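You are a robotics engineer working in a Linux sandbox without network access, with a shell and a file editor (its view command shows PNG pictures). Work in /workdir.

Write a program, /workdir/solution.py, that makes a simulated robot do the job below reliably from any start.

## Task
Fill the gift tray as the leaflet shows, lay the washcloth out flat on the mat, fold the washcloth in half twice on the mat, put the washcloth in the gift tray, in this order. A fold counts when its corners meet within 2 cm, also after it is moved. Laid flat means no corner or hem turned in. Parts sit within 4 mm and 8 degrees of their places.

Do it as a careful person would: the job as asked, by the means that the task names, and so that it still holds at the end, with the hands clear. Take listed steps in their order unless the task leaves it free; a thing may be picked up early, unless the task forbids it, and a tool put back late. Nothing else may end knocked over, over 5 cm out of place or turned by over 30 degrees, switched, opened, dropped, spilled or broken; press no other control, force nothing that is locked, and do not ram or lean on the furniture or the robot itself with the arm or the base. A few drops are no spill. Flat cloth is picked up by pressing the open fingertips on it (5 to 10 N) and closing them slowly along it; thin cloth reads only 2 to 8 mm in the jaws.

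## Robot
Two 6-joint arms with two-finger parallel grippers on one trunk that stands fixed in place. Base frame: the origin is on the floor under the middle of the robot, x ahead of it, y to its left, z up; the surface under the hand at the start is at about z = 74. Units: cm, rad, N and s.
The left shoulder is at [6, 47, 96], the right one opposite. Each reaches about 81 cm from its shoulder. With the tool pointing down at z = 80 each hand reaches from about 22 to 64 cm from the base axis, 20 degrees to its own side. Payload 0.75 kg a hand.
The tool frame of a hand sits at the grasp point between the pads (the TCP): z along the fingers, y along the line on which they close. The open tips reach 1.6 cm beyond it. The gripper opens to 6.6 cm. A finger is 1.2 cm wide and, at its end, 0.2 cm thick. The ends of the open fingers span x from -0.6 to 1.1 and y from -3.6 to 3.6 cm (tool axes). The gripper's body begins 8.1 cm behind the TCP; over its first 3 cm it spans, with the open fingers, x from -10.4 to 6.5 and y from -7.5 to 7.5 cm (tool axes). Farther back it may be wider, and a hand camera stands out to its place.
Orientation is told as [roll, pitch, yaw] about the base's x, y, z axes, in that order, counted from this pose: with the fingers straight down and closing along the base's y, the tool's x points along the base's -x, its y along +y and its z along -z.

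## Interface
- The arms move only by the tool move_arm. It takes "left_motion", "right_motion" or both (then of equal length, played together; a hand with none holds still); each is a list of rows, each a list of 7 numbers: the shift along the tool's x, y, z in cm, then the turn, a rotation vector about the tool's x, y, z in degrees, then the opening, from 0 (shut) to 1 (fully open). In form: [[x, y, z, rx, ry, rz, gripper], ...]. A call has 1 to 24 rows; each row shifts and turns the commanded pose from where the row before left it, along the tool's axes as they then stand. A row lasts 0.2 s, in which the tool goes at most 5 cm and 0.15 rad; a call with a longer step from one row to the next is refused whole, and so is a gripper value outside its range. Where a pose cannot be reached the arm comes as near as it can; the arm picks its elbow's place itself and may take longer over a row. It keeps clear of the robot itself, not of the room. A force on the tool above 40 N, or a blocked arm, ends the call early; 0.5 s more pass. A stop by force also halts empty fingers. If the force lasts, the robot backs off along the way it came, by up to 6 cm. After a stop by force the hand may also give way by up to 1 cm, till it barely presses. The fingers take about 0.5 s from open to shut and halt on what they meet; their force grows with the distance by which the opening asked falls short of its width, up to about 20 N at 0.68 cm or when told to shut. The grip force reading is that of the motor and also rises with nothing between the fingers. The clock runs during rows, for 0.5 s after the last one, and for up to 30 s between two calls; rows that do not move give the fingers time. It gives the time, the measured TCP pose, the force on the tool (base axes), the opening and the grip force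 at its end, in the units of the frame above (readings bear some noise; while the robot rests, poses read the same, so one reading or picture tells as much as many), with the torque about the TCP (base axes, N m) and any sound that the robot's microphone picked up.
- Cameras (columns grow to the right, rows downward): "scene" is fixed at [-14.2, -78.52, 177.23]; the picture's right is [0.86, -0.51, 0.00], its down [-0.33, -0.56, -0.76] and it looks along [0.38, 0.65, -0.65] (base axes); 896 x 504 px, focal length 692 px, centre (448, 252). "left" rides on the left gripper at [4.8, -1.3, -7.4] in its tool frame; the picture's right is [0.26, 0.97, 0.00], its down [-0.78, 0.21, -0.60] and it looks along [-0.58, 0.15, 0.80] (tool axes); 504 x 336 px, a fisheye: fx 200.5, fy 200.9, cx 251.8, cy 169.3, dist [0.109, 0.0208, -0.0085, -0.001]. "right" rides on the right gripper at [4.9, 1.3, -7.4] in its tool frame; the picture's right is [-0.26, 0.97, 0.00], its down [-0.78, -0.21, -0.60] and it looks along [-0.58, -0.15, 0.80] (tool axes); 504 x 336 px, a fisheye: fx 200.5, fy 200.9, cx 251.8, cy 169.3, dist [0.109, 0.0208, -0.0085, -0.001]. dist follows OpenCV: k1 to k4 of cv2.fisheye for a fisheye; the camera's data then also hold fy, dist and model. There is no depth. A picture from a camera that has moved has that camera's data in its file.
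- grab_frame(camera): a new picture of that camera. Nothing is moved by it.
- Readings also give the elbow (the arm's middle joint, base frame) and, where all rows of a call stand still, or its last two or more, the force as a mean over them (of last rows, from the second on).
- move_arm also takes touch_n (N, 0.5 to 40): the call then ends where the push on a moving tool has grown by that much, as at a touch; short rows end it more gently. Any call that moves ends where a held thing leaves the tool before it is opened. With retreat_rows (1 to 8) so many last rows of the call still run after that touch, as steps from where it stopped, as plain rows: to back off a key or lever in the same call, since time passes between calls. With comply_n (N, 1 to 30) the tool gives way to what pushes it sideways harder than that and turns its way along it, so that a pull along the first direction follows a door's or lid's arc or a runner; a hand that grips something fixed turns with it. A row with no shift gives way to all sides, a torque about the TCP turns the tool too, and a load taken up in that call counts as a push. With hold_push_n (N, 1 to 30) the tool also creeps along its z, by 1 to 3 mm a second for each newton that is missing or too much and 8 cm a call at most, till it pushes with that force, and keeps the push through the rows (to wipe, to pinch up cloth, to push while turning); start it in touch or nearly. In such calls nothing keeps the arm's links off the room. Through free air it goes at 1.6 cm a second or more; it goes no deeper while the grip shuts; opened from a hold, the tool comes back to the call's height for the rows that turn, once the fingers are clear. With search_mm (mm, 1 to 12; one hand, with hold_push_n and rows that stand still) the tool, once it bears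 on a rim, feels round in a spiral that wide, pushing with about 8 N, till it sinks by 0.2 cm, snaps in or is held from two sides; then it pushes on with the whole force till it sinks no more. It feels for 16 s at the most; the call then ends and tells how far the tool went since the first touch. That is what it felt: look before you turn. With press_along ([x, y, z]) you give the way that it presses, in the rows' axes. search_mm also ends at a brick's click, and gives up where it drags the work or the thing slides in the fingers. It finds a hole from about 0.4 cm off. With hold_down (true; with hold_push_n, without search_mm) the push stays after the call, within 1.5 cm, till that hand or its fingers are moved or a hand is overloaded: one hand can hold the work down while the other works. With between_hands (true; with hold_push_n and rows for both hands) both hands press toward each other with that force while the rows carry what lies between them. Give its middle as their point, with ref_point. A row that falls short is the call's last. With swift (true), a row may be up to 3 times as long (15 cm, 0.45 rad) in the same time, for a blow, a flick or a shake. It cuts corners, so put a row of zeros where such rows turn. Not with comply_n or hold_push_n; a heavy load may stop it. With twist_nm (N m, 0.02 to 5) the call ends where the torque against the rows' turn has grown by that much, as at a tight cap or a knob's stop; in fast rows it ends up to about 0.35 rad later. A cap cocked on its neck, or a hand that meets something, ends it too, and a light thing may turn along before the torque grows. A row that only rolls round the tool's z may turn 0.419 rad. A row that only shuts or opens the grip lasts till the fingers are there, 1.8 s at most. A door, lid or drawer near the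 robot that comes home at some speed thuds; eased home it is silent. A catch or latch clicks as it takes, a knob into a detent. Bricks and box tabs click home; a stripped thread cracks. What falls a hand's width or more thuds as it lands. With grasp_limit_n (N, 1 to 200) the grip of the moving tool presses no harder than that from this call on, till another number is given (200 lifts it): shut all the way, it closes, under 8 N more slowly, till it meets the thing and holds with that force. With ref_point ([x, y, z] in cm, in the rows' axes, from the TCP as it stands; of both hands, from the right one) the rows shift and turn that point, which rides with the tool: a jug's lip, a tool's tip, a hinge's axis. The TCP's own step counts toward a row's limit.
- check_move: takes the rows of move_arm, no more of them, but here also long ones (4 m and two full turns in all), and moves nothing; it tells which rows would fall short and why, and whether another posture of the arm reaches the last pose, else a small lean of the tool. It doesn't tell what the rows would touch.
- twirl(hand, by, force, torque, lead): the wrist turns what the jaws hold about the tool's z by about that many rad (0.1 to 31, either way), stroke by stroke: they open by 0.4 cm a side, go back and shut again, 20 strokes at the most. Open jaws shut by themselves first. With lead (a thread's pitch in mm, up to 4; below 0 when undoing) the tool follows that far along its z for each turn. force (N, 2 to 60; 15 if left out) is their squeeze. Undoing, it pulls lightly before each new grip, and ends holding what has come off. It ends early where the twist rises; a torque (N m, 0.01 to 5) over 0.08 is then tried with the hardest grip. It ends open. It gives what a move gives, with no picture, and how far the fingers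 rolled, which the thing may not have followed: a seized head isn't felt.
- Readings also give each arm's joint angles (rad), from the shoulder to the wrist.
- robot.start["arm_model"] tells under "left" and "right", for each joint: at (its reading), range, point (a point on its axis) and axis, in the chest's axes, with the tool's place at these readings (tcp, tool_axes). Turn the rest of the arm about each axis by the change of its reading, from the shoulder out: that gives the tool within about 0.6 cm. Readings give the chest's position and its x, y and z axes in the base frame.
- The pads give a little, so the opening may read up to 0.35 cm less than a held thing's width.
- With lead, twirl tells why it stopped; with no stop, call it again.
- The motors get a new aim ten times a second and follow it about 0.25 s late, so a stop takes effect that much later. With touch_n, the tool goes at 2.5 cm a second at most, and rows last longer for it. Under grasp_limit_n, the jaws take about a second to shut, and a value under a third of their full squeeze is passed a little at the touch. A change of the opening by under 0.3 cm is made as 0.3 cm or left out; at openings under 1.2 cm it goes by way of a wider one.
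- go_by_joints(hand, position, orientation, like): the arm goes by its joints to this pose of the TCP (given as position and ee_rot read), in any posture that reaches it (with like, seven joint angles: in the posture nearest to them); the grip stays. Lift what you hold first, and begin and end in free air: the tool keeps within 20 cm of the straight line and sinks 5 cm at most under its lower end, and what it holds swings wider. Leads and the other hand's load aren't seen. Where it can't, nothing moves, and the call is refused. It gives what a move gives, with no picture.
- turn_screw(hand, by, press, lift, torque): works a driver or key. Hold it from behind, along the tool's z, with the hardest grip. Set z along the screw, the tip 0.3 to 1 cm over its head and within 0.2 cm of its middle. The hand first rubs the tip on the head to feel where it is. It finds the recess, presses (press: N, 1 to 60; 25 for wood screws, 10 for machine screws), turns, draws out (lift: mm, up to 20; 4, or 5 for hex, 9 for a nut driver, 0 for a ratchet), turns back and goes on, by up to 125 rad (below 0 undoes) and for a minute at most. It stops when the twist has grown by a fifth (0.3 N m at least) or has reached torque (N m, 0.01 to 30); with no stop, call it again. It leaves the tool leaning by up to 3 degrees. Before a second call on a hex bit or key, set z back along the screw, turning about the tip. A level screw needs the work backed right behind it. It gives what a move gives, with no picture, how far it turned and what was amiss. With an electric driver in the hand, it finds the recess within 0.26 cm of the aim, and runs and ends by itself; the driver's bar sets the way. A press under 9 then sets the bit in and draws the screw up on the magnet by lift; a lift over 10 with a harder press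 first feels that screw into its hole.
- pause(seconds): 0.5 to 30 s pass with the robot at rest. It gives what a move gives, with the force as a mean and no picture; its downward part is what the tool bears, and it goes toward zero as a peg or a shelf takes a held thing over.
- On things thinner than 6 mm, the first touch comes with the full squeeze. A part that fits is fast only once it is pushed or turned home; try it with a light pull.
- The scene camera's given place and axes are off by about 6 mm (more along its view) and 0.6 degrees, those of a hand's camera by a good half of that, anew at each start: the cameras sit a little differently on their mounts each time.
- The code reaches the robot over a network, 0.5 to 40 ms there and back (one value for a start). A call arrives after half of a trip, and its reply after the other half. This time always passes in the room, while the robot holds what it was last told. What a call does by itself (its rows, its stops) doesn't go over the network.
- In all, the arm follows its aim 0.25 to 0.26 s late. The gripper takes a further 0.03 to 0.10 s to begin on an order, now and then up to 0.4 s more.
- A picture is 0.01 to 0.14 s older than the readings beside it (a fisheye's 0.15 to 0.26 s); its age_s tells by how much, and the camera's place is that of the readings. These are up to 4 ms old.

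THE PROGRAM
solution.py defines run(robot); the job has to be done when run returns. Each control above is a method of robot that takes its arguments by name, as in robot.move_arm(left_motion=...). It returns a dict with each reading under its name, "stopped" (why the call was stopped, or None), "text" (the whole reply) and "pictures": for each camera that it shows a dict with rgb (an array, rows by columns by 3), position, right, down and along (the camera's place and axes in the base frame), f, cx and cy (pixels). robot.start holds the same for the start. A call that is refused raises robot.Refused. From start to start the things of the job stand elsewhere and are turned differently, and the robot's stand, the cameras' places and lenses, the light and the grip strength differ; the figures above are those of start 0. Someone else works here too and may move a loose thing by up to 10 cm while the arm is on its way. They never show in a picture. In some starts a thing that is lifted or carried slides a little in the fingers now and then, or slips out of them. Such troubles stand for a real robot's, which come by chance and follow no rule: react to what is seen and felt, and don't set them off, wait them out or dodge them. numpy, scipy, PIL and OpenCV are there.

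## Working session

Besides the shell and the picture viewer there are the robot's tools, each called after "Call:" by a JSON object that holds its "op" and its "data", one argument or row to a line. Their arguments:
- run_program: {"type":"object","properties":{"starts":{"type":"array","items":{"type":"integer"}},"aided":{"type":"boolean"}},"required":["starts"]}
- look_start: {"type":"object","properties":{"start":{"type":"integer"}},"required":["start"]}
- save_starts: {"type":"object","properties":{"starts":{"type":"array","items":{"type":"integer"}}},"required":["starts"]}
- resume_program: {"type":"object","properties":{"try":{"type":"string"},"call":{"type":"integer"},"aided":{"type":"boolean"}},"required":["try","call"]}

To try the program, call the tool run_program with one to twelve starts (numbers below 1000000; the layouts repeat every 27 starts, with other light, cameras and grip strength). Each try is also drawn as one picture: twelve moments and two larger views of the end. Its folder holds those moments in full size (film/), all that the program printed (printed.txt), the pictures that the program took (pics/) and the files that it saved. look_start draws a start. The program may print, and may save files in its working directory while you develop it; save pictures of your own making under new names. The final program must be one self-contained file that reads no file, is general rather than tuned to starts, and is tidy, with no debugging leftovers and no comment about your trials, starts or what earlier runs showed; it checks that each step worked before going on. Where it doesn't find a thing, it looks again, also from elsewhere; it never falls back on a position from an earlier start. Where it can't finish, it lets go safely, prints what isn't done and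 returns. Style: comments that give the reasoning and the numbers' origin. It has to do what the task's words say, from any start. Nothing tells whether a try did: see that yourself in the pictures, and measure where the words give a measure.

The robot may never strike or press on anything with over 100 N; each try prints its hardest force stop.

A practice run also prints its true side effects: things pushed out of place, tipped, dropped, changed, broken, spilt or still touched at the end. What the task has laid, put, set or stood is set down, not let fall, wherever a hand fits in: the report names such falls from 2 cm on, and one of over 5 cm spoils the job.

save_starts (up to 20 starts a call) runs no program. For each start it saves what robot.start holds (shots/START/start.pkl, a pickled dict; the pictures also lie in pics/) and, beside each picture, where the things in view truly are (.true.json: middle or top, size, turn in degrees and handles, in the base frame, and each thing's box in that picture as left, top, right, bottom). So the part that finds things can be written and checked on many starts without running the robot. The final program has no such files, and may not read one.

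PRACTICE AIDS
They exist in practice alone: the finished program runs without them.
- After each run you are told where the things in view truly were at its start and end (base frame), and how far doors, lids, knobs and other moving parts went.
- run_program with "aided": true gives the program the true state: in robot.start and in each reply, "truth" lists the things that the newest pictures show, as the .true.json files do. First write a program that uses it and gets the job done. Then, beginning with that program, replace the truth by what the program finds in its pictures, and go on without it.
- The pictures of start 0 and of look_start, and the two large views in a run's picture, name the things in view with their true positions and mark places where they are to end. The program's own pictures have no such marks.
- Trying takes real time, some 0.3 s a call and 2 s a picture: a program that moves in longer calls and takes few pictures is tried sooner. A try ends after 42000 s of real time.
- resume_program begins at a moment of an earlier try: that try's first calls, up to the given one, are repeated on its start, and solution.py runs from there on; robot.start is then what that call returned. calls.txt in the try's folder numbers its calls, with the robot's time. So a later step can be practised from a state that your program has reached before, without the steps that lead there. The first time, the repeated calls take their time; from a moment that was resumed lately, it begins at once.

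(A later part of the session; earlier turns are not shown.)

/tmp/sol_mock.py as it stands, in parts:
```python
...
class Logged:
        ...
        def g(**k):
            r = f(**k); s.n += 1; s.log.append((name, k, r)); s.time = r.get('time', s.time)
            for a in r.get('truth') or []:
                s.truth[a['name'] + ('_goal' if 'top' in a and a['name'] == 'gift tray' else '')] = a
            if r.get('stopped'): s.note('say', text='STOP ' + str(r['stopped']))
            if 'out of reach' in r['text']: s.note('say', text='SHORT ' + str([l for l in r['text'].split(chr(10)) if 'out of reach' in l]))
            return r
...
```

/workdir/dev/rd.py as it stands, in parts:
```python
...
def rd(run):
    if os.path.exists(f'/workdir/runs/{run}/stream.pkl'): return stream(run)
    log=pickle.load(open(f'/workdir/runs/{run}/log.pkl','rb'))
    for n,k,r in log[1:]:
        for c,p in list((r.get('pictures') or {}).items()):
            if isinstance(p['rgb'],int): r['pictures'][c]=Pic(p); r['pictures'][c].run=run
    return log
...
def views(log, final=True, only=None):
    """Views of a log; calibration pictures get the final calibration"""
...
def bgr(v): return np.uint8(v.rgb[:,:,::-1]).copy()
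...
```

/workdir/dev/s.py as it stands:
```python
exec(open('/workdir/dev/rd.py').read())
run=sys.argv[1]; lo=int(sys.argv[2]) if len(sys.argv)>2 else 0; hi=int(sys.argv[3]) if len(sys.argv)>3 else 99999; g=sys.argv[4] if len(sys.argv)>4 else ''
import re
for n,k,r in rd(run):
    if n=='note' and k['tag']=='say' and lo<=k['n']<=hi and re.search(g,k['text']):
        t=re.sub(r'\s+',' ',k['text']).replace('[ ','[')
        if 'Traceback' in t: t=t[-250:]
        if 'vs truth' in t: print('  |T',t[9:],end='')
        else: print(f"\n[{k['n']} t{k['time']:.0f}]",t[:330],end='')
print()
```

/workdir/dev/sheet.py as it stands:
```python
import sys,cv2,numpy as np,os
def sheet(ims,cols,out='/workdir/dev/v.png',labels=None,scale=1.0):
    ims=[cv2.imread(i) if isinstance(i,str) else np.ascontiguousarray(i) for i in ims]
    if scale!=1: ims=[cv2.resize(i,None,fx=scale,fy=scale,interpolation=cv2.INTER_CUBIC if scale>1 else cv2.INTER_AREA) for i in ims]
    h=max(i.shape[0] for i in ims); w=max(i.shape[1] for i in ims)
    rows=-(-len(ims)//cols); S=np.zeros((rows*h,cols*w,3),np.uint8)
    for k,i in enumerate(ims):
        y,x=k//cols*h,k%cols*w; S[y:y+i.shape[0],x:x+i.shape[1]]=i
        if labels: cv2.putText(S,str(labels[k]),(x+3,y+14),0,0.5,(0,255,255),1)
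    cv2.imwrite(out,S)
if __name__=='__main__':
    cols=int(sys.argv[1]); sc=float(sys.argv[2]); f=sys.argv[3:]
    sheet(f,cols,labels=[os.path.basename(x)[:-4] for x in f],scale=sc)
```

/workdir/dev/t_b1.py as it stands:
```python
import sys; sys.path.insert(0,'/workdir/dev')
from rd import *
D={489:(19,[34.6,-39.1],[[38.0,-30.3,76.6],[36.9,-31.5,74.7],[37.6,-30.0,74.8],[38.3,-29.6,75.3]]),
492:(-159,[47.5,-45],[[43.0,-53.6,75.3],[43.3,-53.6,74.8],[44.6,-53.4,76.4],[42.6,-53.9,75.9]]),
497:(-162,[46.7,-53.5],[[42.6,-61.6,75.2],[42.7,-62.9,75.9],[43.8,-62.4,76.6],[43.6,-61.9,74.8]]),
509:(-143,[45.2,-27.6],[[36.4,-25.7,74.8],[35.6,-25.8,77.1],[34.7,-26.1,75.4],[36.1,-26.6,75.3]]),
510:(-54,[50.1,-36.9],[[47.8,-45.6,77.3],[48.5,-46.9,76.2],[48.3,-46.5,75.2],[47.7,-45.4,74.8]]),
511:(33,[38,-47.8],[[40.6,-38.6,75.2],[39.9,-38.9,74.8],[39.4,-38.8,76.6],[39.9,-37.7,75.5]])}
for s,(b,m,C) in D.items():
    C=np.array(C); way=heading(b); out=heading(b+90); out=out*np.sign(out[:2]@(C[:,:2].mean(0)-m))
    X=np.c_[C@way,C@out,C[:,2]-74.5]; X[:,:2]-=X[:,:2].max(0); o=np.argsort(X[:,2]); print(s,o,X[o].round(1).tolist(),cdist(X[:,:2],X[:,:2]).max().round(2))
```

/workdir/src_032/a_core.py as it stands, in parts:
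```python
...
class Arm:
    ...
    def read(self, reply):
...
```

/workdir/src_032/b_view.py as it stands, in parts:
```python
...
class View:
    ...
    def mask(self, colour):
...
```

```bash
cd /workdir; cat > dev/t_c3.py <<'EOF'
import numpy as np,re
from scipy.spatial.distance import cdist
np.set_printoptions(precision=2,suppress=True,linewidth=200)
def P(t): return np.array([[float(x) for x in re.findall(r'-?\d*\.?\d+',l)] for l in t.strip().split('\n')]).reshape(-1,4,2)
tray=P('''(-1.9,-1.3)(-.8,-.2)(0,0)(-.5,-.6)
(-.8,-.3)(-.5,-.4)(0,-.2)(-2,0)
(-1.2,-.7)(-.3,-1.3)(0,0)(-1.2,-.1)
(-1.6,-.7)(-.8,-1.2)(0,0)(-.9,-.3)
(-1.7,-.2)(-.4,-.1)(0,0)(-1.5,-.2)
(-.8,-1)(0,-1.1)(-.1,0)(-1.1,-.7)
(-0.8,-0.3) (-0.2,-0.7) ( 1.1, 0.5) (-0.2, 0.5)
(-0.8,-0.4) (-0.6,-0.4) ( 1.2, 0.5) ( 0.1, 0.4)
( 0.4,-0.3) (-0.6, 0.1) ( 0.9, 0.2) (-0.7,-0.0)
(-0.3,-0.2) (-0.2,-0.8) ( 1.0, 0.5) (-0.4, 0.5)''')
mat=P('''(-0.8,-0.1) (-0.3,-0.2) ( 1.1, 0.4) ( 0.1,-0.1)
(-0.7, 0.1) (-0.3,-0.2) ( 1.2, 0.3) (-0.1,-0.2)
(-0.8, 0.2) (-0.2,-0.2) ( 1.0, 0.4) ( 0.0,-0.4)
(-0.2, 0.5) ( 0.9,-0.4) (-0.6, 1.0) (-0.1,-1.2)
(-0.1,-0.2) ( 0.4,-0.3) ( 0.6, 0.9) (-0.8,-0.3)
(-0.9, 0.5) (-0.1,-0.3) ( 1.0, 0.7) ( 0.1,-0.8)
(-0.1, 0.1) ( 0.3,-0.0) ( 0.5, 0.3) (-0.7,-0.4)
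(-0.2, 0.1) ( 0.3,-0.1) ( 0.7, 0.3) (-0.8,-0.3)
(-0.4, 0.3) (-0.1, 0.2) ( 0.8, 0.1) (-0.3,-0.5)
( 0.4, 0.2) (-0.7,-0.1) ( 0.8,-0.0) (-0.5,-0.1)
(-0.4,-0.1) ( 0.1,-0.8) ( 0.6, 0.6) (-0.3, 0.3)
(-0.7, 0.4) ( 0.3, 0.0) ( 0.6, 0.5) (-0.1,-1.0)
(-0.4,-0.1) ( 0.2,-0.6) ( 0.4, 1.0) (-0.2,-0.3)
(-0.1, 0.5) ( 0.3, 0.2) ( 0.4, 0.2) (-0.5,-0.9)''')
for name,D in(('tray',tray),('mat',mat)):
    D=D-D.mean(1,keepdims=True); print(name,'mean',D.mean(0).ravel(),'sd',D.std(0).ravel())
    for do in (0,-.2,-.4,-.6,-.8):
        row=[]
        for dw in (0,-.2,-.4,-.6,-.8):
            E=D.copy(); E[:,2:]+=(dw,do); g=np.array([cdist(e,e).max() for e in E]); row.append(f"{g.mean():.2f}/{(g>=1.95).sum()}")
        print(do,*row)
EOF
python3 dev/t_c3.py
```

```text
tray mean [-0.49 -0.28  0.02 -0.35  0.86  0.41 -0.38  0.21] sd [0.43 0.2  0.39 0.38 0.22 0.21 0.41 0.22]
0 1.81/4 1.74/3 1.69/2 1.70/1 1.77/2
-0.2 1.75/4 1.67/2 1.62/1 1.63/1 1.69/2
-0.4 1.70/3 1.62/1 1.58/1 1.58/1 1.65/2
-0.6 1.68/3 1.59/1 1.56/1 1.57/1 1.64/2
-0.8 1.68/3 1.59/1 1.56/1 1.58/1 1.65/3
mat mean [-0.4   0.17  0.07 -0.2   0.64  0.48 -0.31 -0.44] sd [0.36 0.24 0.38 0.27 0.42 0.31 0.3  0.39]
0 1.69/2 1.62/1 1.60/1 1.64/1 1.71/2
-0.2 1.68/1 1.61/1 1.58/1 1.62/1 1.71/3
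-0.4 1.70/2 1.63/1 1.61/2 1.64/2 1.73/5
-0.6 1.76/4 1.70/4 1.69/4 1.71/3 1.78/6
-0.8 1.85/5 1.80/4 1.79/4 1.82/7 1.88/8
```

```bash
cd /workdir; ls runs/032_start510 | head; cat runs/032_start510/printed.txt | head -30; sed -n 1,135p src/h_spread.py; cat dev/t_b2.py
```

```text
calls.txt
film
film.png
pics
printed.txt
solution.py
stream.pkl
take_stock 32
At 80 s: trying again, because the insert slipped out of the left hand.
At 139 s: trying again, because the insert slipped out of the right hand.
At 204 s: trying again, because the insert would not go into the tray.
fill_tray 512
At 715 s: trying again, because the washcloth's corners are only 71% likely to meet.
At 1011 s: trying again, because the washcloth does not lie in its place.
At 1358 s: trying again, because the washcloth does not lie in its place.
At 1381 s: trying again, because a hand was stopped on its way.
At 1698 s: trying again, because the washcloth does not lie in its place.
At 1724 s: trying again, because a hand was stopped on its way.
At 1782 s: trying again, because the cloth's tip is no longer where it was.
At 1842 s: trying again, because the cloth's tip is out of reach.
At 1850 s: trying again, because the cloth's tip is out of reach.
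At 1870 s: trying again, because the right hand missed the cloth.
At 1969 s: trying again, because a hand was stopped on its way.
At 2279 s: trying again, because the washcloth does not lie in its place.
Stopped, because the washcloth could not be folded and put into the tray. Not done: laying the washcloth flat, folding it twice and putting it in the tray; checking that the gifts are still in their places.
stand_clear 2282
rss 294


# ---------------------------------------------------------------------------
# Laying the cloth out flat
# ---------------------------------------------------------------------------

CLOTH_LAYER = 0.25   # one layer, as the jaws read it
HOVER = 11.0         # from this height the camera sees 4 cm round the fingertips' aim
PRESS = 0.8          # the arm gives by 1 cm to 8 N, so an aim this deep presses with 6 N
PINCH = 4.0          # the opening before a pinch; it takes up about half as much cloth


def tips_of(M):
    return apply(M, TIPS)


def level(v):
    return np.asarray(v) * (1, 1, 0)


class Pinch:
    """A way to pinch a tip: the hand's yaw and pose, how far inside the tip it aims,
    and how many layers lie there."""

    def __init__(self, tip, yaw, inset, layers, tool, cost):
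        self.tip, self.yaw, self.inset, self.layers, self.tool, self.cost = tip, yaw, inset, layers, tool, cost


class Spreader(Packer):
    """Cloth that hangs from two points has true corners lowest, and they come to lie
    free when it is laid down trailing. Hung from two neighbouring corners it is a flat
    sheet. So it is laid again and again, from the two tips that look most like these."""

    def cloth_centre(self):
        """Where the flat cloth is to lie: wholly on the mat, which leaves 4.1 cm each way, and
        else between the arms and so far ahead that the plate lets the hands at its near hem."""
        x, y = self.mat[:2, 3]
        return np.array([np.clip(43.2, x - 2.8, x + 3.3), np.clip(0, y - 2.6, y + 2.6), MAT_TOP])

    def clear_of_things(self, M, opening):
        """Inside the tray, whose place is known to 1 mm, the fingers may touch the floor and come nearer to things."""
        points, margin = self.obstacles(), 0.8
        if self.in_tray(tips_of(M)):
            points, margin = points[points[:, 2] > self.things[TRAY].pose[2, 3] + TRAY_FLOOR + 0.3], 0.25
        return not self.clashes(M, hand_solids(opening, margin), points)

    def in_tray(self, points):
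        """Whether points lie in the tray's free part, or at most over its walls."""
        return (np.abs(apply(inv(self.things[TRAY].pose), points) - CLOTH_PLACE)[..., :2] < TRAY.size[0] / 2).all()

    def hands_meet(self, tools):
        """Whether the hands come within 2 cm, along the line between them, if one or both go to new poses."""
        left, right = (tools.get(arm, arm.tool) for arm in self.arms)
        across = unit(level((left - right)[:3, 3]))
        return (apply(left, HAND_CORNERS) @ across).min() - (apply(right, HAND_CORNERS) @ across).max() < 2

    def go(self, paths, speed=25.0, **options):
        if not self.move_both(paths, speed, **options):
            raise Lost("a hand was stopped on its way")

    # ---- looking

    def in_sight(self, eye, points):
        """For each of some points, whether none of the known things hides it."""
        frames = [(inv(thing.pose), part.solid) for thing in self.known() for part in thing.shape.parts]
        return np.all([entry(apply(M, eye), apply(M, points) - apply(M, eye), solid) > 1 for M, solid in frames], axis=0)

    def see_cloth(self):
        """Pictures of the cloth's last place, from more sides till all its outline is seen."""
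        centre, views = np.r_[self.cloth_at[:2], MAT_TOP], []
        arms = [arm for arm in self.arms if arm.side * centre[1] > -22]
        for arm in self.arms:
            self.rise(arm)
            if arm not in arms:
                self.make_way(arm, pose(centre))
        for turn, ahead in ((90, 0), (0, -10), (0, 9)):
            poses = {arm: arm.viewing(centre + (ahead, 8 * arm.side * (len(arms) - 1), 0), 38, -arm.side * turn, 15, 7)
                     for arm in arms}
            poses = {arm: M for arm, M in poses.items() if M is not None}
            if poses:
                self.go({arm: [M] for arm, M in poses.items()}, openings={arm: FULL_OPEN for arm in poses})
                views += [self.look(arm) for arm in poses]
                outline = Outline(views, ((14, centre[1] - 32), (72, centre[1] + 32)), bench=self)
                if len(views) > 1 and outline.real.all():
                    break
        return outline if views else None

    def find_cloth(self):
        """The cloth's outline. If it isn't where it was left, the whole table is searched."""
        for turn in (0, 60, None):
            outline = self.see_cloth()
            # Even heaped or folded twice it covers some 200 square cm.
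            if outline and outline.area > 100 and outline.real.mean() > 0.8:
                self.cloth_at = outline.middle
                return outline
            if turn is not None:
                self.cloth_at = Outline(self.survey(turn), self.area()).middle
        raise Trouble("the washcloth was not found")

    def on_mat(self, points):
        """Whether points lie on the mat, as nearly as the pictures can tell that."""
        return np.abs(apply(inv(self.mat), points)[:, :2]).max() < MAT_HALF + 0.4

    def lies_flat(self, outline, within):
        """A corner that is turned in strays from the square, and a hem shortens two sides."""
        corners, stray = outline.box()
        sides = norm(corners - np.roll(corners, 1, axis=0))
        say("flat?", sides, round(stray, 2), round(outline.area), corners[:, :2].ravel())
        return outline.real.mean() > 0.9 and stray < 0.9 and np.abs(sides - CLOTH_SIDE).max() < within

    # ---- pinching

    def pinch_pose(self, arm, point, yaw, opening=PINCH):
        """The most upright pose with the fingertips on a point, or None. Both have to
        touch, so the hand may lean only about the line along which they close."""
        for tilt in sorted(range(-42, 43, 6), key=abs):
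            M = Grip(point + UP * 0.6 * abs(np.sin(np.radians(tilt))), yaw + 90, 0, opening, tilt).tool
            if arm.can(M, raised(M, -PRESS), self.above(arm, M)) and self.clear_of_things(raised(M, 0.4), opening):
                return M if arm.roll(M) < EASY_ROLL else None
        return None

    @staticmethod
    def above(arm, M):
        return arm.leaning(backed(M, HOVER))

    def ground(self, point, layers=0):
        """The place under a point on the mat, the table or the tray's floor, or on cloth that lies there."""
        floor = TABLE + TRAY_FLOOR if self.in_tray(point) else self.floor(point)
        return np.r_[point[:2], floor + layers * CLOTH_LAYER]

    def pinches(self, arm, tip, layers=1):
        """The ways in which a hand can pinch a tip, best first. Closing along the tip's
        direction, one finger stays outside and the other draws the tip up between them.
        Closing across it, both have to stand on the cloth. After a miss they aim farther in.
        Of several layers they take the top one alone, if both stand well inside its edges."""
import sys; sys.path.insert(0,'/workdir/dev')
from rd import *
run=sys.argv[1]; log=rd(run); notes={k['n']:k for n,k,r in log if n=='note' and k['tag']=='view'}; ims=[]; lab=[]
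for end in map(int,sys.argv[2:]):
    V=views(log,only=range(end-9,end+1)); T=notes[V[-1].n]['things']; print(end,[v.n for v in V],T['tray'][:3,3].round(1),round(yaw_of(T['tray'])))
    class B(Worker):
        def __init__(s):
            s.things={sh:Thing(sh) for sh in SHAPES}
            for sh in SHAPES: s.things[sh].settle(T[sh.name],None)
    b=B(); c=apply(T['tray'],CLOTH_PLACE); V=V[-3:]
    o=Outline(V,((14,c[1]-32),(72,c[1]+32)),bench=b); L=apply(inv(T['tray']),o.points)-CLOTH_PLACE; print('  extent',L.min(0)[:2],L.max(0)[:2])
    for v in V[-2:]:
        im=rectify(v,T['tray'],(-16,16),(-19,15),0.08,0.45); 
        for p in apply(inv(T['tray']),o.points): cv2.circle(im,(int((p[0]+16)/.08),int((15-p[1])/.08)),1,(255,0,0))
        cv2.rectangle(im,(int((16-10.6)/.08),int((15-13.8)/.08)),(int(26.6/.08),int(28.8/.08)),(0,255,0)); ims.append(im); lab.append(v.n)
sheet(ims,4,labels=lab,scale=0.8)
```

```bash
cd /workdir; cat src/g_outline.py; sed -n 135,345p src/h_spread.py
```

```text
# ---------------------------------------------------------------------------
# The cloth as seen from above
# ---------------------------------------------------------------------------

CLOTH_SIDE = 29.7   # measured on the flat cloth
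CELL = 0.2          # the size of a pixel on the table, seen from 40 cm


def cloth_hull(views, area):
    """Points that all pictures show as cloth: the room that it may take."""
    layers = []
    for z in TABLE + np.array([0.5, 2.0, 3.5, 5.0]):
        grid = level_grid(*area, 1.0, z)
        seen, cloth = (sum(view.at(image(view), grid) for view in views) for image in
                       (lambda view: view.clear, lambda view: view.mask("cloth")))
        layers.append(grid[(seen > 1.5) & (cloth > 0.7 * seen)])
    return np.vstack(layers)


class Tip:
    """A convex corner of the outline: its number on the outline, its place, the
    direction in which it points and its angles (degrees) at 2.5 and 6 cm from it."""

    def __init__(self, index, point, outward, angles):
        self.index, self.point, self.outward, self.angles = index, point, outward, angles
        # A true corner of the cloth is square at both distances.
        self.squareness = np.exp(-np.sum(((np.array(angles) - 90) / (28, 35)) ** 2))


class Outline:
    """The largest patch of a level plane that no picture shows as anything but cloth.
    A part that stands up hides ground from one side only, so two sides give its footprint."""

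    def __init__(self, views, area, z=MAT_TOP + 0.25, cell=CELL, bench=None):
        grid = level_grid(*area, cell, z)
        shown = np.array([view.at(view.clear, grid) > 0.99 for view in views])
        cloths = np.array([view.at(view.mask("cloth"), grid) for view in views])
        if bench:
            # A thing that stands in the way tells nothing of what lies behind it.
            for view, own, disputed in zip(views, shown, shown & (cloths < 0.5) & (cloths.max(0) > 0.5)):
                own[disputed] = bench.in_sight(view.eye, grid[disputed] + 0.4 * UP)
            # In warm light the insert's wood and the bath salts pass for cloth.
            taken = (np.abs(apply(inv(bench.things[INSERT].pose), grid)[..., :2]) < INSERT.size[:2] / 2 + CELL).all(-1)
            shown[:, taken], cloths[:, taken] = True, 0
        cloth, seen = np.where(shown, cloths, 1.0).min(0), shown.any(0)
        patch = cv2.morphologyEx(np.uint8((cloth > 0.5) & seen), cv2.MORPH_CLOSE, disc(2))
        patch = cv2.morphologyEx(patch, cv2.MORPH_OPEN, disc(1))
        contours = cv2.findContours(patch, cv2.RETR_EXTERNAL, cv2.CHAIN_APPROX_NONE)[0]
        contour = max(contours, key=cv2.contourArea, default=np.zeros((1, 1, 2), np.int32))
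        self.area = cv2.contourArea(contour) * cell ** 2
        columns, rows = contour[:, 0].T
        # Evenly spaced points, anticlockwise, and whether the pictures show what lies beyond each.
        points = gaussian_filter1d(grid[rows, columns], 1.2, axis=0, mode="wrap")
        lengths = np.cumsum(norm(points - np.roll(points, 1, axis=0)))
        marks = np.arange(0, lengths[-1] + 1e-9, CELL)
        self.points = np.array([np.interp(marks, lengths, axis) for axis in points.T]).T
        open_view = cv2.erode(np.uint8(seen), disc(2), borderValue=0)
        self.real = np.interp(marks, lengths, open_view[rows, columns]) > 0.99
        self.middle = self.points.mean(0)

    def angles(self, distance):
        """The inner angle at each point, between the points so far before and after it, and its bisector."""
        before, after = (np.roll(self.points, int(way * distance / CELL), axis=0) - self.points for way in (1, -1))
        angles = np.degrees(np.arctan2(np.cross(after, before)[:, 2], (before * after).sum(1))) % 360
        return angles, unit(unit(before) + unit(after))

    def tips(self):
        (near, inward), (far, _) = self.angles(2.5), self.angles(6.0)
        span = int(2.5 / CELL)
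        sharpest = minimum_filter1d(near, 2 * span + 1, mode="wrap")
        whole = minimum_filter1d(self.real, 2 * span + 1, mode="wrap")
        return [Tip(k, self.points[k], -inward[k], (near[k], far[k]))
                for k in np.flatnonzero((near == sharpest) & (near < 140) & whole)]

    def hems(self, step):
        """Points at even steps along the outline, as tips that are not square at all."""
        along = unit(np.roll(self.points, -8, axis=0) - np.roll(self.points, 8, axis=0))
        return [Tip(k, self.points[k], np.cross(along[k], UP), (180, 180))
                for k in range(0, len(self.points), int(step / CELL)) if self.real[k]]

    def bulge(self, first, second):
        """How far the outline stands out, and in, from the straight line between two of
        its points, going anticlockwise from the first."""
        part = np.roll(self.points, -first, axis=0)[:(second - first) % len(self.points) + 1]
        beside = np.cross(part - part[0], unit(part[-1] - part[0]))[:, 2]
        return beside.max(), -beside.min()

    def box(self):
        """The corners of the four-sided figure whose sides fit the outline, anticlockwise,
        and the farthest that the outline strays from it."""
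        corners = cv2.boxPoints(cv2.minAreaRect(np.float32(self.points[:, :2]))).astype(float)
        corners = corners[np.argsort([bearing(corner - corners.mean(0)) for corner in corners])]
        points = self.points[:, :2]
        for _ in range(3):
            along = unit(np.roll(corners, -1, axis=0) - corners)
            normals = np.c_[along[:, 1], -along[:, 0]]
            beside = points @ normals.T - (corners * normals).sum(1)
            lines = []
            for side in range(4):
                own = points[(beside.argmax(1) == side) & self.real]
                own = own if len(own) > 5 else corners[[side, (side + 1) % 4]]
                dx, dy, x, y = cv2.fitLine(np.float32(own), cv2.DIST_HUBER, 0.3, 0.01, 0.01).ravel()
                lines.append(np.cross([x, y, 1.0], [x + dx, y + dy, 1.0]))
            crossings = np.cross(np.roll(lines, 1, axis=0), lines)
            corners = crossings[:, :2] / np.where(np.abs(crossings[:, 2:]) < 1e-6, 1e-6, crossings[:, 2:])
        stray = max(np.abs(beside.max(1)).max(), cdist(corners, points).min(1).max() - 0.4)
        return np.c_[corners, np.full(4, self.points[0, 2])], stray
        Of several layers they take the top one alone, if both stand well inside its edges."""
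        found = []
        for turn in range(-180, 180, 30):
            across = abs(np.sin(np.radians(turn)))
            yaw, inset = bearing(tip.outward) + 90 + turn, 0.5 + 1.6 * across ** 2 + min(self.misses, 2)
            inset = inset if layers == 1 else 4.5 + across
            M = self.pinch_pose(arm, self.ground(tip.point - inset * tip.outward, layers), yaw)
            if M is not None:
                yaw = arm.azimuth(tip.point) + wrap(yaw - arm.azimuth(tip.point))
                found.append(Pinch(tip, yaw, inset, layers, M, 0.5 * across ** 2 + lean_of(M) / 120))
        return sorted(found, key=lambda pinch: pinch.cost)

    def press_and_close(self, arm, M):
        """Presses open fingertips on the cloth and shuts them."""
        self.go({arm: [backed(M, 1.6)]}, 15)
        self.go({arm: [backed(M, 0.9)]}, 5)
        self.go({arm: [raised(M, -PRESS)]}, 4, free=False)
        self.grip(arm, 0)
        say("pinch", arm.name, tips_of(M), arm.width)

    def take_tip(self, arm, pinch):
        """From above a tip: sees where it now is, and pinches it."""
        before = pinch.tip
        outline = Outline([self.look(arm)], (before.point[:2] - 11, before.point[:2] + 11))
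        # The other hand's pinch draws the cloth along by up to 4 cm. A mere hem is the last choice.
        found = [(norm(tip.point - before.point) + extra, tip) for extra, tips in ((0, outline.tips()), (3.5, outline.hems(0.6)))
                 for tip in tips if tip.outward @ before.outward > 0.5]
        distance, tip = min(found, key=lambda pair: pair[0], default=(np.inf, None))
        if distance > 5.5:
            raise Lost("the cloth's tip is no longer where it was")
        say("tip moved", (tip.point - before.point)[:2], np.round(tip.angles))
        M = self.pinch_pose(arm, self.ground(tip.point - pinch.inset * tip.outward, pinch.layers), pinch.yaw)
        if M is None:
            options = [option for option in self.pinches(arm, tip, pinch.layers) if not self.hands_meet({arm: option.tool})]
            if not options:
                raise Lost("the cloth's tip is out of reach")
            M, pinch.yaw = options[0].tool, options[0].yaw
            self.go({arm: [self.above(arm, M)]})
        self.press_and_close(arm, M)
        if arm.width < CLOTH_LAYER / 2:
            self.misses += 1
            raise Lost(f"the {arm.name} hand missed the cloth")
        return tips_of(M)

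    # ---- carrying

    @staticmethod
    def carrying(arm, point, yaw):
        """The most upright pose with the fingertips at a point, or as near as the plate allows."""
        M = arm.reaching(point, yaw, 0, TIPS)
        while arm.meets_plate(shifted(M, -0.5 * AHEAD)):
            M = shifted(M, 0.5 * AHEAD)
        return M

    def lay_paths(self, holds, end, way, length, drag):
        """Paths that lay down cloth which hangs so long, with the hands ending round a point.
        `holds` gives each hand's offset and yaw. The hands advance by `drag` more than they sink,
        most of it while the lowest hem lands, so that it is swept back and not turned under."""
        steps = ((-length - drag, length + 2.5), (2.5 - length - drag / 3, length - 2.5), (-3, 3.2), (0, 1.0))
        return {arm: [self.carrying(arm, end + offset + along * way + height * UP, yaw) for along, height in steps]
                for arm, (offset, yaw) in holds.items()}

    def feasible(self, paths):
        return all(arm.can(*path) and all(self.clear_of_things(M, 3.0) for M in path[-2:]) for arm, path in paths.items())

    def release(self, arms, way=np.zeros(3), opening=3.0):
        """Opens the jaws and draws them off the way that the pinched part should fall."""
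        self.grip(arms, opening)
        paths = {arm: [arm.leaning(shifted(arm.tool, way + height * UP), TIPS) for height in (2.5, 11)] for arm in arms}
        for arm, path in paths.items():
            if not arm.can(*path):
                path[:] = [backed(arm.tool, distance) for distance in (2.5, 11)]
        self.move_both(paths, 12)

    def put_down(self):
        """After a mishap, lowers whatever cloth the hands hold to the mat before they let go."""
        arms, centre, paths = [arm for arm in self.arms if arm.opening == 0], self.cloth_centre()[:2], {}
        for arm in arms:
            point = tips_of(arm.tool)
            path = [self.carrying(arm, (*np.clip(point[:2], centre - (8, 14), centre + (8, 14)), z), -arm.side * 45)
                    for z in (point[2], MAT_TOP + 3)]
            if self.busy(arm) and point[2] > MAT_TOP + 5 and arm.can(*path):
                paths[arm] = path
        if paths:
            self.move_both(paths, 12)
        if arms:
            self.cloth_at = np.mean([tips_of(arm.tool) for arm in arms], axis=0)
            self.release(arms)

    # ---- laying it out with one hand

    def lane(self, arm):
        """Paths for trailing the cloth from one corner, 40 cm long, across free ground
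        where both hands can reach it and as near to its place on the mat as that allows."""
        points, choices = self.obstacles()[::5, :2], []
        goal = self.cloth_centre()
        for x, y, turn in itertools.product((38, 41), np.arange(-12, 13, 3), (15, 30, 45)):
            way = heading(-arm.side * (90 + turn))
            end = np.array([x, y, MAT_TOP]) + 19 * way
            # The cloth is narrow at the hand, and 12 cm to either side farther back.
            room = min(cdist([(end - back * way)[:2]], points).min() - width
                       for back, width in ((0, 4), (15, 11), (27, 12), (39, 5)))
            cost = abs(y - goal[1] / 2) + turn / 10 + 3 * max(0.0, -room) + max(0.0, 31 - end[0])
            choices.append((cost, len(choices), end, way))
        for _, _, end, way in sorted(choices):
            paths = self.lay_paths({arm: (0, -arm.side * 45)}, end, way, 37.5, 2)
            if self.feasible(paths):
                return paths, end, way
        raise Trouble("there is no room to lay the washcloth down")

    def lay_from_one(self, arm, pinch):
        paths, end, way = self.lane(arm)
        self.make_way(self.other(arm), pose((0, -arm.side * 30, 0)))
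        self.go({arm: [self.above(arm, pinch.tool)]}, openings={arm: PINCH})
        point = self.take_tip(arm, pinch)
        # Straight up at first, so that the cloth is not dragged over its neighbours.
        heights = (3, 24, 41) if self.in_tray(point) else (3, 24)
        self.go({arm: [self.carrying(arm, point + UP * height, pinch.yaw) for height in heights]}, 15)
        self.cloth_at, self.held = end - 19 * way, [end]
        self.go(paths, 16)
        self.release([arm], way)

    # ---- laying it out with both hands

    def pair_score(self, outline, first, second):
        """How much two tips look like neighbouring corners that have not just been tried."""
        distance = norm(first.point - second.point)
        crooked = min(sum(outline.bulge(a.index, b.index)) for a, b in ((first, second), (second, first)))
        hem = np.exp(-((distance - 29) / 3) ** 2 - (crooked / 3.5) ** 2)
        tried = sum(any(norm(tip.point - point) < 6 for point in self.held) for tip in (first, second))
        return (first.squareness + second.squareness + hem - 0.08 * max(0.0, 25 - distance, distance - 31)
                - (0, 0.15, 1.5)[tried])

    def best_pair(self, outline, tips, options):
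        """Pinches for both hands, or None. The tips are to end side by side, and a hand that
        turns against that swing would leave a twist in the cloth."""
        best, chosen = 0.0, None
        pairs = [(self.pair_score(outline, left, right), left, right) for left, right in itertools.permutations(tips, 2)
                 if 19 < norm(left.point - right.point) < 38 and (left.point - right.point)[1] > -6]
        for score, left, right in sorted(pairs, key=lambda pair: -pair[0]):
            swing = wrap(90 - bearing(left.point - right.point))
            if score <= best:
                break
            for pinches in itertools.product(options(self.left, left), options(self.right, right)):
                twists = sum(abs(pinch.yaw + swing + 90 * arm.side) > 90 for arm, pinch in zip(self.arms, pinches))
                value = score - sum(pinch.cost for pinch in pinches) / 2 - 0.25 * twists - abs(swing) / 400
                if value > best and not self.hands_meet({arm: pinch.tool for arm, pinch in zip(self.arms, pinches)}):
                    best, chosen = value, pinches
        say("pair", round(best, 2), *[f"{p.tip.point[:2]} sq {p.tip.squareness:.2f} cost {p.cost:.2f}" for p in chosen or ()])
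        return chosen

    def abreast(self, middle, span, swing=0.0, yaws=None):
        """Both hands side by side round a point, their line turned by so many degrees."""
        return {arm: [self.carrying(arm, middle + arm.side * span / 2 * heading(90 + swing),
                                    yaws[arm] if yaws else -45 * arm.side)] for arm in self.arms}

    def span(self):
        return norm(tips_of(self.left.tool) - tips_of(self.right.tool))

    def stretch(self, middle, span):
        """Draws the hands apart till they fall short by 0.8 cm, which takes 3 N."""
        while span < 33 and self.span() > span - 0.8:
            span = max(span + 2.0, 23.0)
            self.go(self.abreast(middle, span), 8, free=False)
            say("stretch", round(span, 1), round(self.span(), 2), self.left.force, self.right.force, self.left.width, self.right.width)
        return self.span() - 0.2

    def lay_from_two(self, pinches):
        pinches, points = dict(zip(self.arms, pinches)), {}
        self.go({arm: [self.above(arm, pinch.tool)] for arm, pinch in pinches.items()}, openings={arm: PINCH for arm in pinches})
        self.held = [pinch.tip.point for pinch in pinches.values()]
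        # The tip that is harder to reach comes first, before it is drawn farther away.
        for arm, pinch in sorted(pinches.items(), key=lambda item: -lean_of(item[1].tool)):
            points[arm] = self.take_tip(arm, pinch)
            # A little slack lets the other pinch draw the cloth its way.
            slack = 1.2 * unit(pinches[self.other(arm)].tip.point - points[arm])
            self.go({arm: [self.carrying(arm, points[arm] + slack + 3 * UP, pinch.yaw)]}, 10)
        line = level(points[self.left] - points[self.right])
        centre, span, swing = self.cloth_centre(), norm(line) - 1.2, wrap(bearing(line) - 90)
        start, top = sum(points.values()) / 2, centre + (-18, 0, 34)
        halfway = self.abreast((start + top) / 2 + 4 * UP, span, swing / 2,
                               {arm: (pinch.yaw - 45 * arm.side) / 2 for arm, pinch in pinches.items()})
        self.go({arm: halfway[arm] + path for arm, path in self.abreast(top, min(span, 33)).items()}, 16)
        span = self.stretch(top, min(span, 33))
        holds = {arm: (arm.side * span / 2 * heading(90), -45 * arm.side) for arm in self.arms}
        # The pinches have taken up 1 cm of the cloth at true corners, and up to 2.4 cm elsewhere.
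        length, end = CLOTH_SIDE - 2.4, centre + (CLOTH_SIDE / 2 - 1) * AHEAD
        self.cloth_at, self.held = centre, [end + offset + 2 * AHEAD for offset, _ in holds.values()]
        self.go(self.lay_paths(holds, end, AHEAD, length, 5), 14, free=False)
        self.release(self.arms, AHEAD)

    def lay_again(self, outline, tips, afresh=False, layers=1):
        """Lays the cloth down anew: from two of some tips if it can, or else from one.
        `afresh` asks for one that is no corner, since cloth that hangs from there opens."""
        known = {}

        def options(arm, tip):
            if (arm, tip.index) not in known:
                known[arm, tip.index] = self.pinches(arm, tip, layers)
            return known[arm, tip.index]

        pair = None if afresh else self.best_pair(outline, tips, options)
        if pair:
            return self.lay_from_two(pair)
        tips, liking = tips + outline.hems(8), -1 if afresh else 1
        for tip in sorted(tips, key=lambda tip: self.chance.uniform(0, 0.3 + self.misses) - liking * tip.squareness):
            for arm in sorted(self.arms, key=lambda arm: -arm.side * tip.point[1]):
                if options(arm, tip):
                    say("one hand", arm.name, tip.point[:2], round(tip.squareness, 2))
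                    return self.lay_from_one(arm, options(arm, tip)[0])
        raise Trouble("the washcloth lies out of reach")
```

```bash
cd /workdir; cat >> dev/t_b1.py <<'EOF'
    print('    open corner vs goal',((C[:,:2]-m)@np.c_[way[:2],out[:2]]).mean(0).round(1))
EOF
python3 dev/t_b1.py; python3 dev/s.py 032_start510 500 1600 'size|claid|cdone|wall' | cut -c1-150 | grep -v '^$' | tail -22
```

```text
489 [1 2 3 0] [[-1.9, -1.3, 0.2], [-0.8, -0.2, 0.3], [0.0, 0.0, 0.8], [-0.5, -0.6, 2.1]] 2.36
    open corner vs goal [5.8 7.3]
492 [1 0 3 2] [[-0.8, -0.3, 0.3], [-0.5, -0.4, 0.8], [0.0, -0.2, 1.4], [-2.0, 0.0, 1.9]] 2.06
    open corner vs goal [6.9 6.6]
497 [3 0 1 2] [[-1.2, -0.7, 0.3], [-0.3, -1.3, 0.7], [0.0, 0.0, 1.4], [-1.2, -0.1, 2.1]] 1.44
    open corner vs goal [6.  7.2]
509 [0 3 2 1] [[-1.6, -0.7, 0.3], [-0.8, -1.2, 0.8], [0.0, 0.0, 0.9], [-0.9, -0.3, 2.6]] 1.75
    open corner vs goal [6.7 7. ]
510 [3 2 1 0] [[-1.7, -0.2, 0.3], [-0.4, -0.1, 0.7], [0.0, 0.0, 1.7], [-1.5, -0.2, 2.8]] 1.7
    open corner vs goal [6.3 7. ]
511 [1 0 3 2] [[-0.8, -1.0, 0.3], [0.0, -1.1, 0.7], [-0.1, 0.0, 1.0], [-1.1, -0.7, 2.1]] 1.22
    open corner vs goal [6.7 6.7]
[927 t1328] wall 11 11
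[928 t1333] stage claid r [48.51 -41.48 76.04] w1.17
[933 t1338] stage cdone
[948 t1358] size [16.39 16.12] 238 -60.0
[1076 t1549] size [29.96 15.45] 442 -85.0
[1119 t1616] size [15.18 15.62] 224 -85.0
[1153 t1667] wall 0 0
[1153 t1667] wall 1 1
[1153 t1667] wall 0 0
[1153 t1667] wall 12 12
[1154 t1672] stage claid r [48.19 -41.7 76.15] w1.26
[1159 t1678] stage cdone
[1174 t1698] size [15.97 16.44] 239 -63.0
[1476 t2130] size [30.31 15.43] 445 -86.0
[1519 t2201] size [15.69 15.47] 231 -85.0
[1552 t2251] wall 0 0
[1552 t2251] wall 0 0
[1552 t2251] wall 0 0
[1552 t2251] wall 12 12
[1553 t2256] stage claid r [48.13 -41.79 75.96] w1.18
[1558 t2262] stage cdone
[1570 t2279] size [16.55 16.59] 241 -54.0
```

```bash
cd /workdir; sed -n 40,80p dev/rd.py; cat runs/032_start507/printed.txt; python3 - <<'EOF'
exec(open('/workdir/dev/rd.py').read())
log=rd('032_start507'); V=views(log); print([(v.n,v.arm.name) for v in V])
T=[k for n,k,r in log if n=='note' and k['tag']=='view'][-1]['things']; print({k:v[:3,3].round(1) for k,v in T.items()})
EOF
```

```text
    st=log[0][2]; arms={h:Arm(h,st) for h in ('left','right')}; out=[]; tr=tdict(st.get('truth'))
    cal=[k for n,k,r in log if n=='note' and k['tag']=='cal']
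    for n,k,r in log:
        if r.get('truth'): tr={**tr,**tdict(r['truth'])}
        if n=='grab_frame': pic=r['pictures'][k['camera']]
        if n=='note' and k['tag']=='view' and (only is None or k['n'] in only):
            a=arms[k['arm']]; a.q=k['q']; a.errors=k['errors']; a.mounts=k['mounts']; a.width=k['width']
            if final and cal and k['n']<=cal[0]['n']: a.errors=cal[0]['errors'][a.name]; a.mounts=cal[0]['mounts'][a.name]
            v=View(pic,a.tool@a.mount(),a); v.balance(k['colour']); v.truth=tr; v.n=k['n']; v.width=a.width; out.append(v)
    return out
def bgr(v): return np.uint8(v.rgb[:,:,::-1]).copy()
def TPv(v,name): a=v.truth[name]; return upright(*a['centre'],a.get('yaw',0))
def rectify(v,F,xr,yr,res,z=0):
    X,Y=np.meshgrid(np.arange(xr[0],xr[1],res),np.arange(yr[1],yr[0],-res))
    uv=v.project(apply(F,np.stack([X,Y,np.full_like(X,z)],-1))).astype(np.float32)
    return cv2.remap(bgr(v),uv[...,0],uv[...,1],cv2.INTER_CUBIC)
def says(run, grep=''):
    for n,k,r in rd(run):
        if n=='note' and k['tag']=='say' and grep in k['text']: print(f"[{k['n']} t{k['time']:.0f}]",k['text'])
def shots(log):
    """(call number, camera, picture, scene tag)"""
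    out=[]; n=0
    for i,(nm,k,r) in enumerate(log):
        if nm in('note','start'): continue
        n+=1
        if nm=='grab_frame':
            nx=log[i+1][1] if i+1<len(log) else {}
            out.append((n,k['camera'],r['pictures'][k['camera']],nx.get('name','')))
    return out
def crop(p,P,half=130):
    C=inv(camera_pose(p)); c=apply(C,P); u=np.array([p['cx'],p['cy']])+p['f']*c[:2]/c[2]; h=int(half*140/c[2])
    im=cv2.getRectSubPix(np.ascontiguousarray(p['rgb'][:,:,::-1]),(3*h,2*h),tuple(map(float,u))); return cv2.resize(im,(504,336),interpolation=cv2.INTER_CUBIC)
def film(run,lo=0,hi=9999,cams=('scene','left','right'),cols=5,scale=0.75,P=(40,0,85),half=130,out='/workdir/dev/v.png',show=True):
    S=[s for s in shots(rd(run)) if lo<=s[0]<=hi and s[1] in cams]
    ims=[crop(p,P,half) if c=='scene' else p['rgb'][:,:,::-1] for n,c,p,t in S]; lab=[f'{run[-2:]} {n} {c[0]} {t}' for n,c,p,t in S]
    if show: sheet(ims,cols,labels=lab,scale=scale,out=out)
    return ims,lab
TN={'tray':'gift tray','insert':'wooden insert','candle':'lavender candle','bottle':'bath salts bottle','lip balm':'lip balm','soap':'honey soap','card':'gift card','card rest':'card rest'}
SHAPES=[TRAY,INSERT,CANDLE,BOTTLE,BALM,SOAP,CARD,REST]
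def calG(log):
    cal=[k for n,k,r in log if n=='note' and k['tag']=='cal'][0]
Stopped, because the bottle was not found. Not done: finding the things; filling the gift tray; laying the washcloth flat, folding it twice and putting it in the tray; checking that the gifts are still in their places.
stand_clear 74
rss 382
[(3, 'left'), (4, 'right'), (7, 'left'), (8, 'right'), (11, 'left'), (12, 'right'), (15, 'left'), (16, 'right'), (19, 'left'), (20, 'right'), (23, 'left'), (24, 'right'), (27, 'left'), (28, 'right'), (31, 'left'), (32, 'right'), (35, 'left'), (36, 'right'), (39, 'right'), (42, 'right'), (45, 'right'), (48, 'right'), (51, 'left'), (52, 'right'), (55, 'left'), (56, 'right'), (59, 'left'), (60, 'right'), (63, 'left'), (64, 'right'), (67, 'left'), (68, 'right'), (71, 'left'), (72, 'right')]
{'tray': array([ 44.7, -51.8,  74. ]), 'insert': array([32. , 14.4, 74.1]), 'soap': array([ 41.7, -59.7,  74.3]), 'candle': array([ 50.1, -58.6,  74.3])}
```

```bash
cd /workdir; python3 - <<'EOF'
exec(open('/workdir/dev/rd.py').read())
log=rd('032_start507'); V=[v for v in views(log) if v.n in (28,32,36,39,42,45,48,56)]
ims=[]
for v in V:
    im=bgr(v); m=v.mask('pink'); o=im.copy(); o[m]=(0,255,0); ims.append(im if v.n%2 else im); ims.append(o)
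sheet(ims,4,labels=[v.n for v in V for _ in (0,1)],scale=0.9)
EOF
```

```text
(no output)
```

View /workdir/dev/v.png

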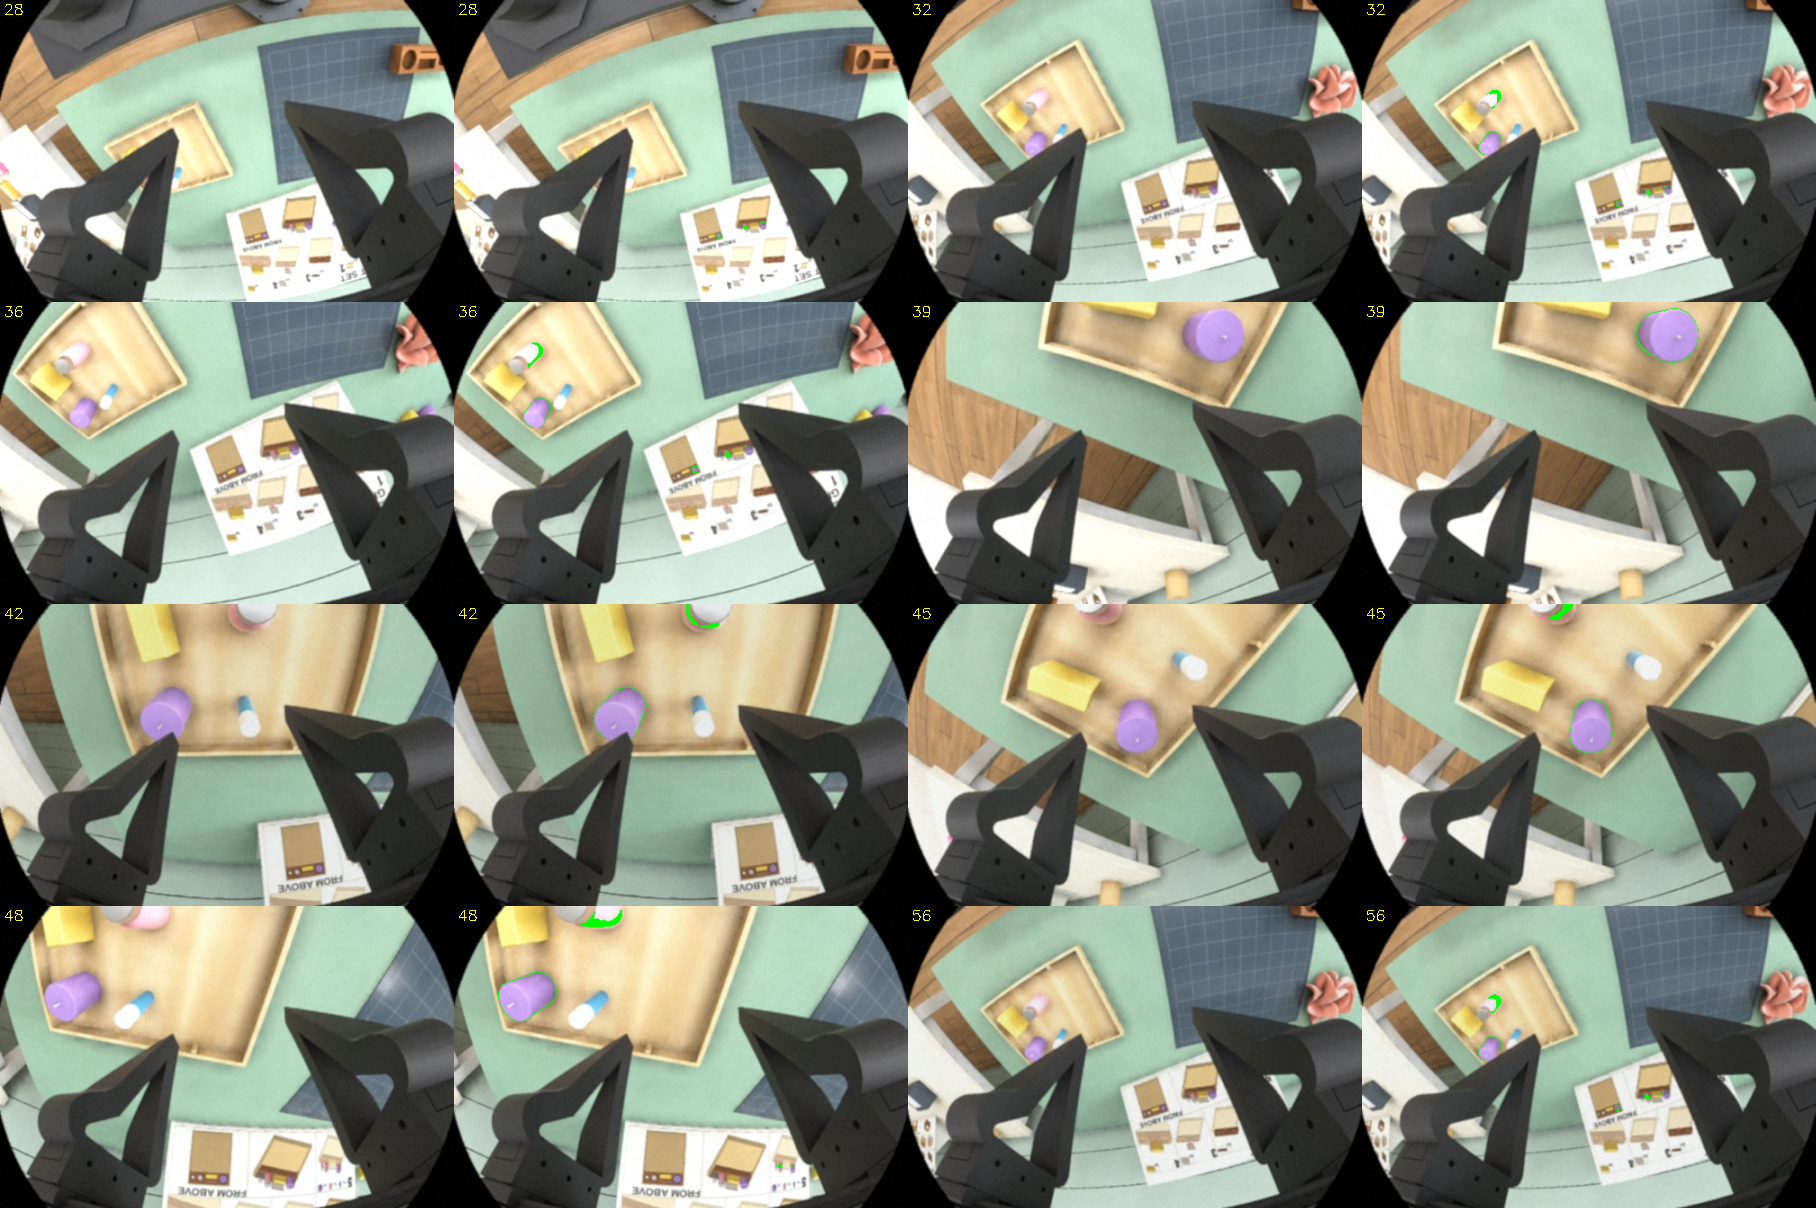

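```bash
cd /workdir; python3 - <<'EOF'
exec(open('/workdir/dev/rd.py').read())
log=rd('032_start507'); V={v.n:v for v in views(log) if v.n in (32,36,48)}
print([k['colour'] for n,k,r in log if n=='note' and k['tag']=='view' and k['n']==36])
for n,(x,y) in ((32,(143,108)),(36,(88,58))):
    v=V[n]
    for dy in range(-9,10,3):
        print(' '.join('%3d,%3d,%3d'%tuple(v.smooth[y+dy,x+dx]) for dx in range(-9,10,3)),'|',' '.join('%4d/%.2f'%(v.hue[0,y+dy,x+dx],v.chroma[0,y+dy,x+dx]) for dx in range(-6,7,3)))
    print()
EOF
grep -n "def viewing" -A16 src/a_core.py; ls shots | wc -l; ls dev | grep -i "t_find\|t_stock\|t_vis\|t_search"
```

```text
[array([181.08, 216.84, 190.08], dtype=float32)]
248,217,161 249,220,166 247,217,171 245,204,182 248,198,193 247,202,195 249,216,189 |  -65/0.29  -60/0.26  -29/0.21   -4/0.22   -6/0.20
249,220,163 245,213,167 249,213,198 250,207,214 253,211,224 254,213,227 253,214,217 |  -60/0.27  -21/0.17   14/0.19   21/0.19   22/0.18
248,219,174 250,222,208 254,235,244 254,233,246 254,232,244 254,229,241 254,215,227 |  -25/0.13   31/0.09   36/0.10   33/0.11   30/0.12
253,232,219 254,244,250 254,247,254 254,247,254 254,243,252 253,230,244 252,213,225 |   40/0.05   55/0.04   54/0.05   46/0.06   35/0.11
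251,235,238 253,248,249 254,251,254 254,250,254 254,244,253 254,231,243 251,211,214 |   36/0.02   63/0.02   60/0.03   50/0.06   33/0.11
208,190,181 218,199,185 240,224,218 254,247,253 254,240,251 254,226,231 236,198,176 |  -33/0.11  -14/0.07   52/0.04   44/0.08   15/0.12
215,205,198 217,200,181 207,182,157 248,226,229 254,224,233 245,207,190 234,202,158 |  -46/0.12  -47/0.18   12/0.09   21/0.13  -23/0.18

253,234,223 254,242,246 254,241,249 254,239,250 254,232,245 254,220,234 249,206,204 |   28/0.05   42/0.07   42/0.08   35/0.11   26/0.15
254,253,254 253,252,254 254,252,254 254,250,254 253,239,251 254,226,241 253,206,215 |   79/0.02   70/0.02   59/0.03   45/0.08   32/0.14
252,253,253 254,254,254 252,252,253 254,249,254 253,239,251 254,224,238 252,196,204 |   90/0.01   98/0.01   59/0.03   45/0.08   29/0.14
254,254,254 254,254,254 253,253,254 254,247,254 254,234,246 254,213,224 244,184,185 |   99/0.01   86/0.02   55/0.05   38/0.10   19/0.18
254,250,248 254,254,254 254,250,253 254,241,251 254,223,233 250,199,199 228,178,160 |   87/0.01   58/0.03   45/0.07   24/0.14    3/0.23
232,208,196 254,244,250 254,242,252 254,225,237 251,204,206 233,185,162 218,183,143 |   41/0.05   47/0.07   26/0.14    5/0.21  -28/0.25
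215,181,161 250,223,229 254,224,235 252,207,208 235,188,163 224,189,143 230,197,150 |   18/0.12   26/0.14    4/0.20  -31/0.26  -57/0.31

283:    def viewing(self, point, distance, yaw, tilt=0.0, ahead=8.0):
284-        """A pose from which the camera sees a point so many degrees ahead of the
285-        fingers' direction. The fingers leave -8 to 18 degrees free."""
286-        for more in range(int(tilt), 75, 3):
287-            M = self.hand(point, yaw, more)
288-            sight = rot([0, -np.radians(ahead), 0])[:, 2]
289-            M[:3, 3] = point - M[:3, :3] @ (distance * sight + self.mount()[:3, 3])
290-            if self.can(M):
291-                return M
292-        return None
293-
294-    def lag(self, q, ways):
295-        """How far from their aim the joints rest at q, after sliding up (1) or down (-1) their range."""
296-        M, J = self.chain(q)
297-        levers = np.cross(J[3:].T, M[:3, 2] * HAND_LENGTH / 2)[:, 2] - J[2]
298-        return SAG_PER_CM * levers - ways * (JOINT_FRICTION + FRICTION_PER_CM * np.abs(levers))
299-
60
t_find.py
t_stock.py
```

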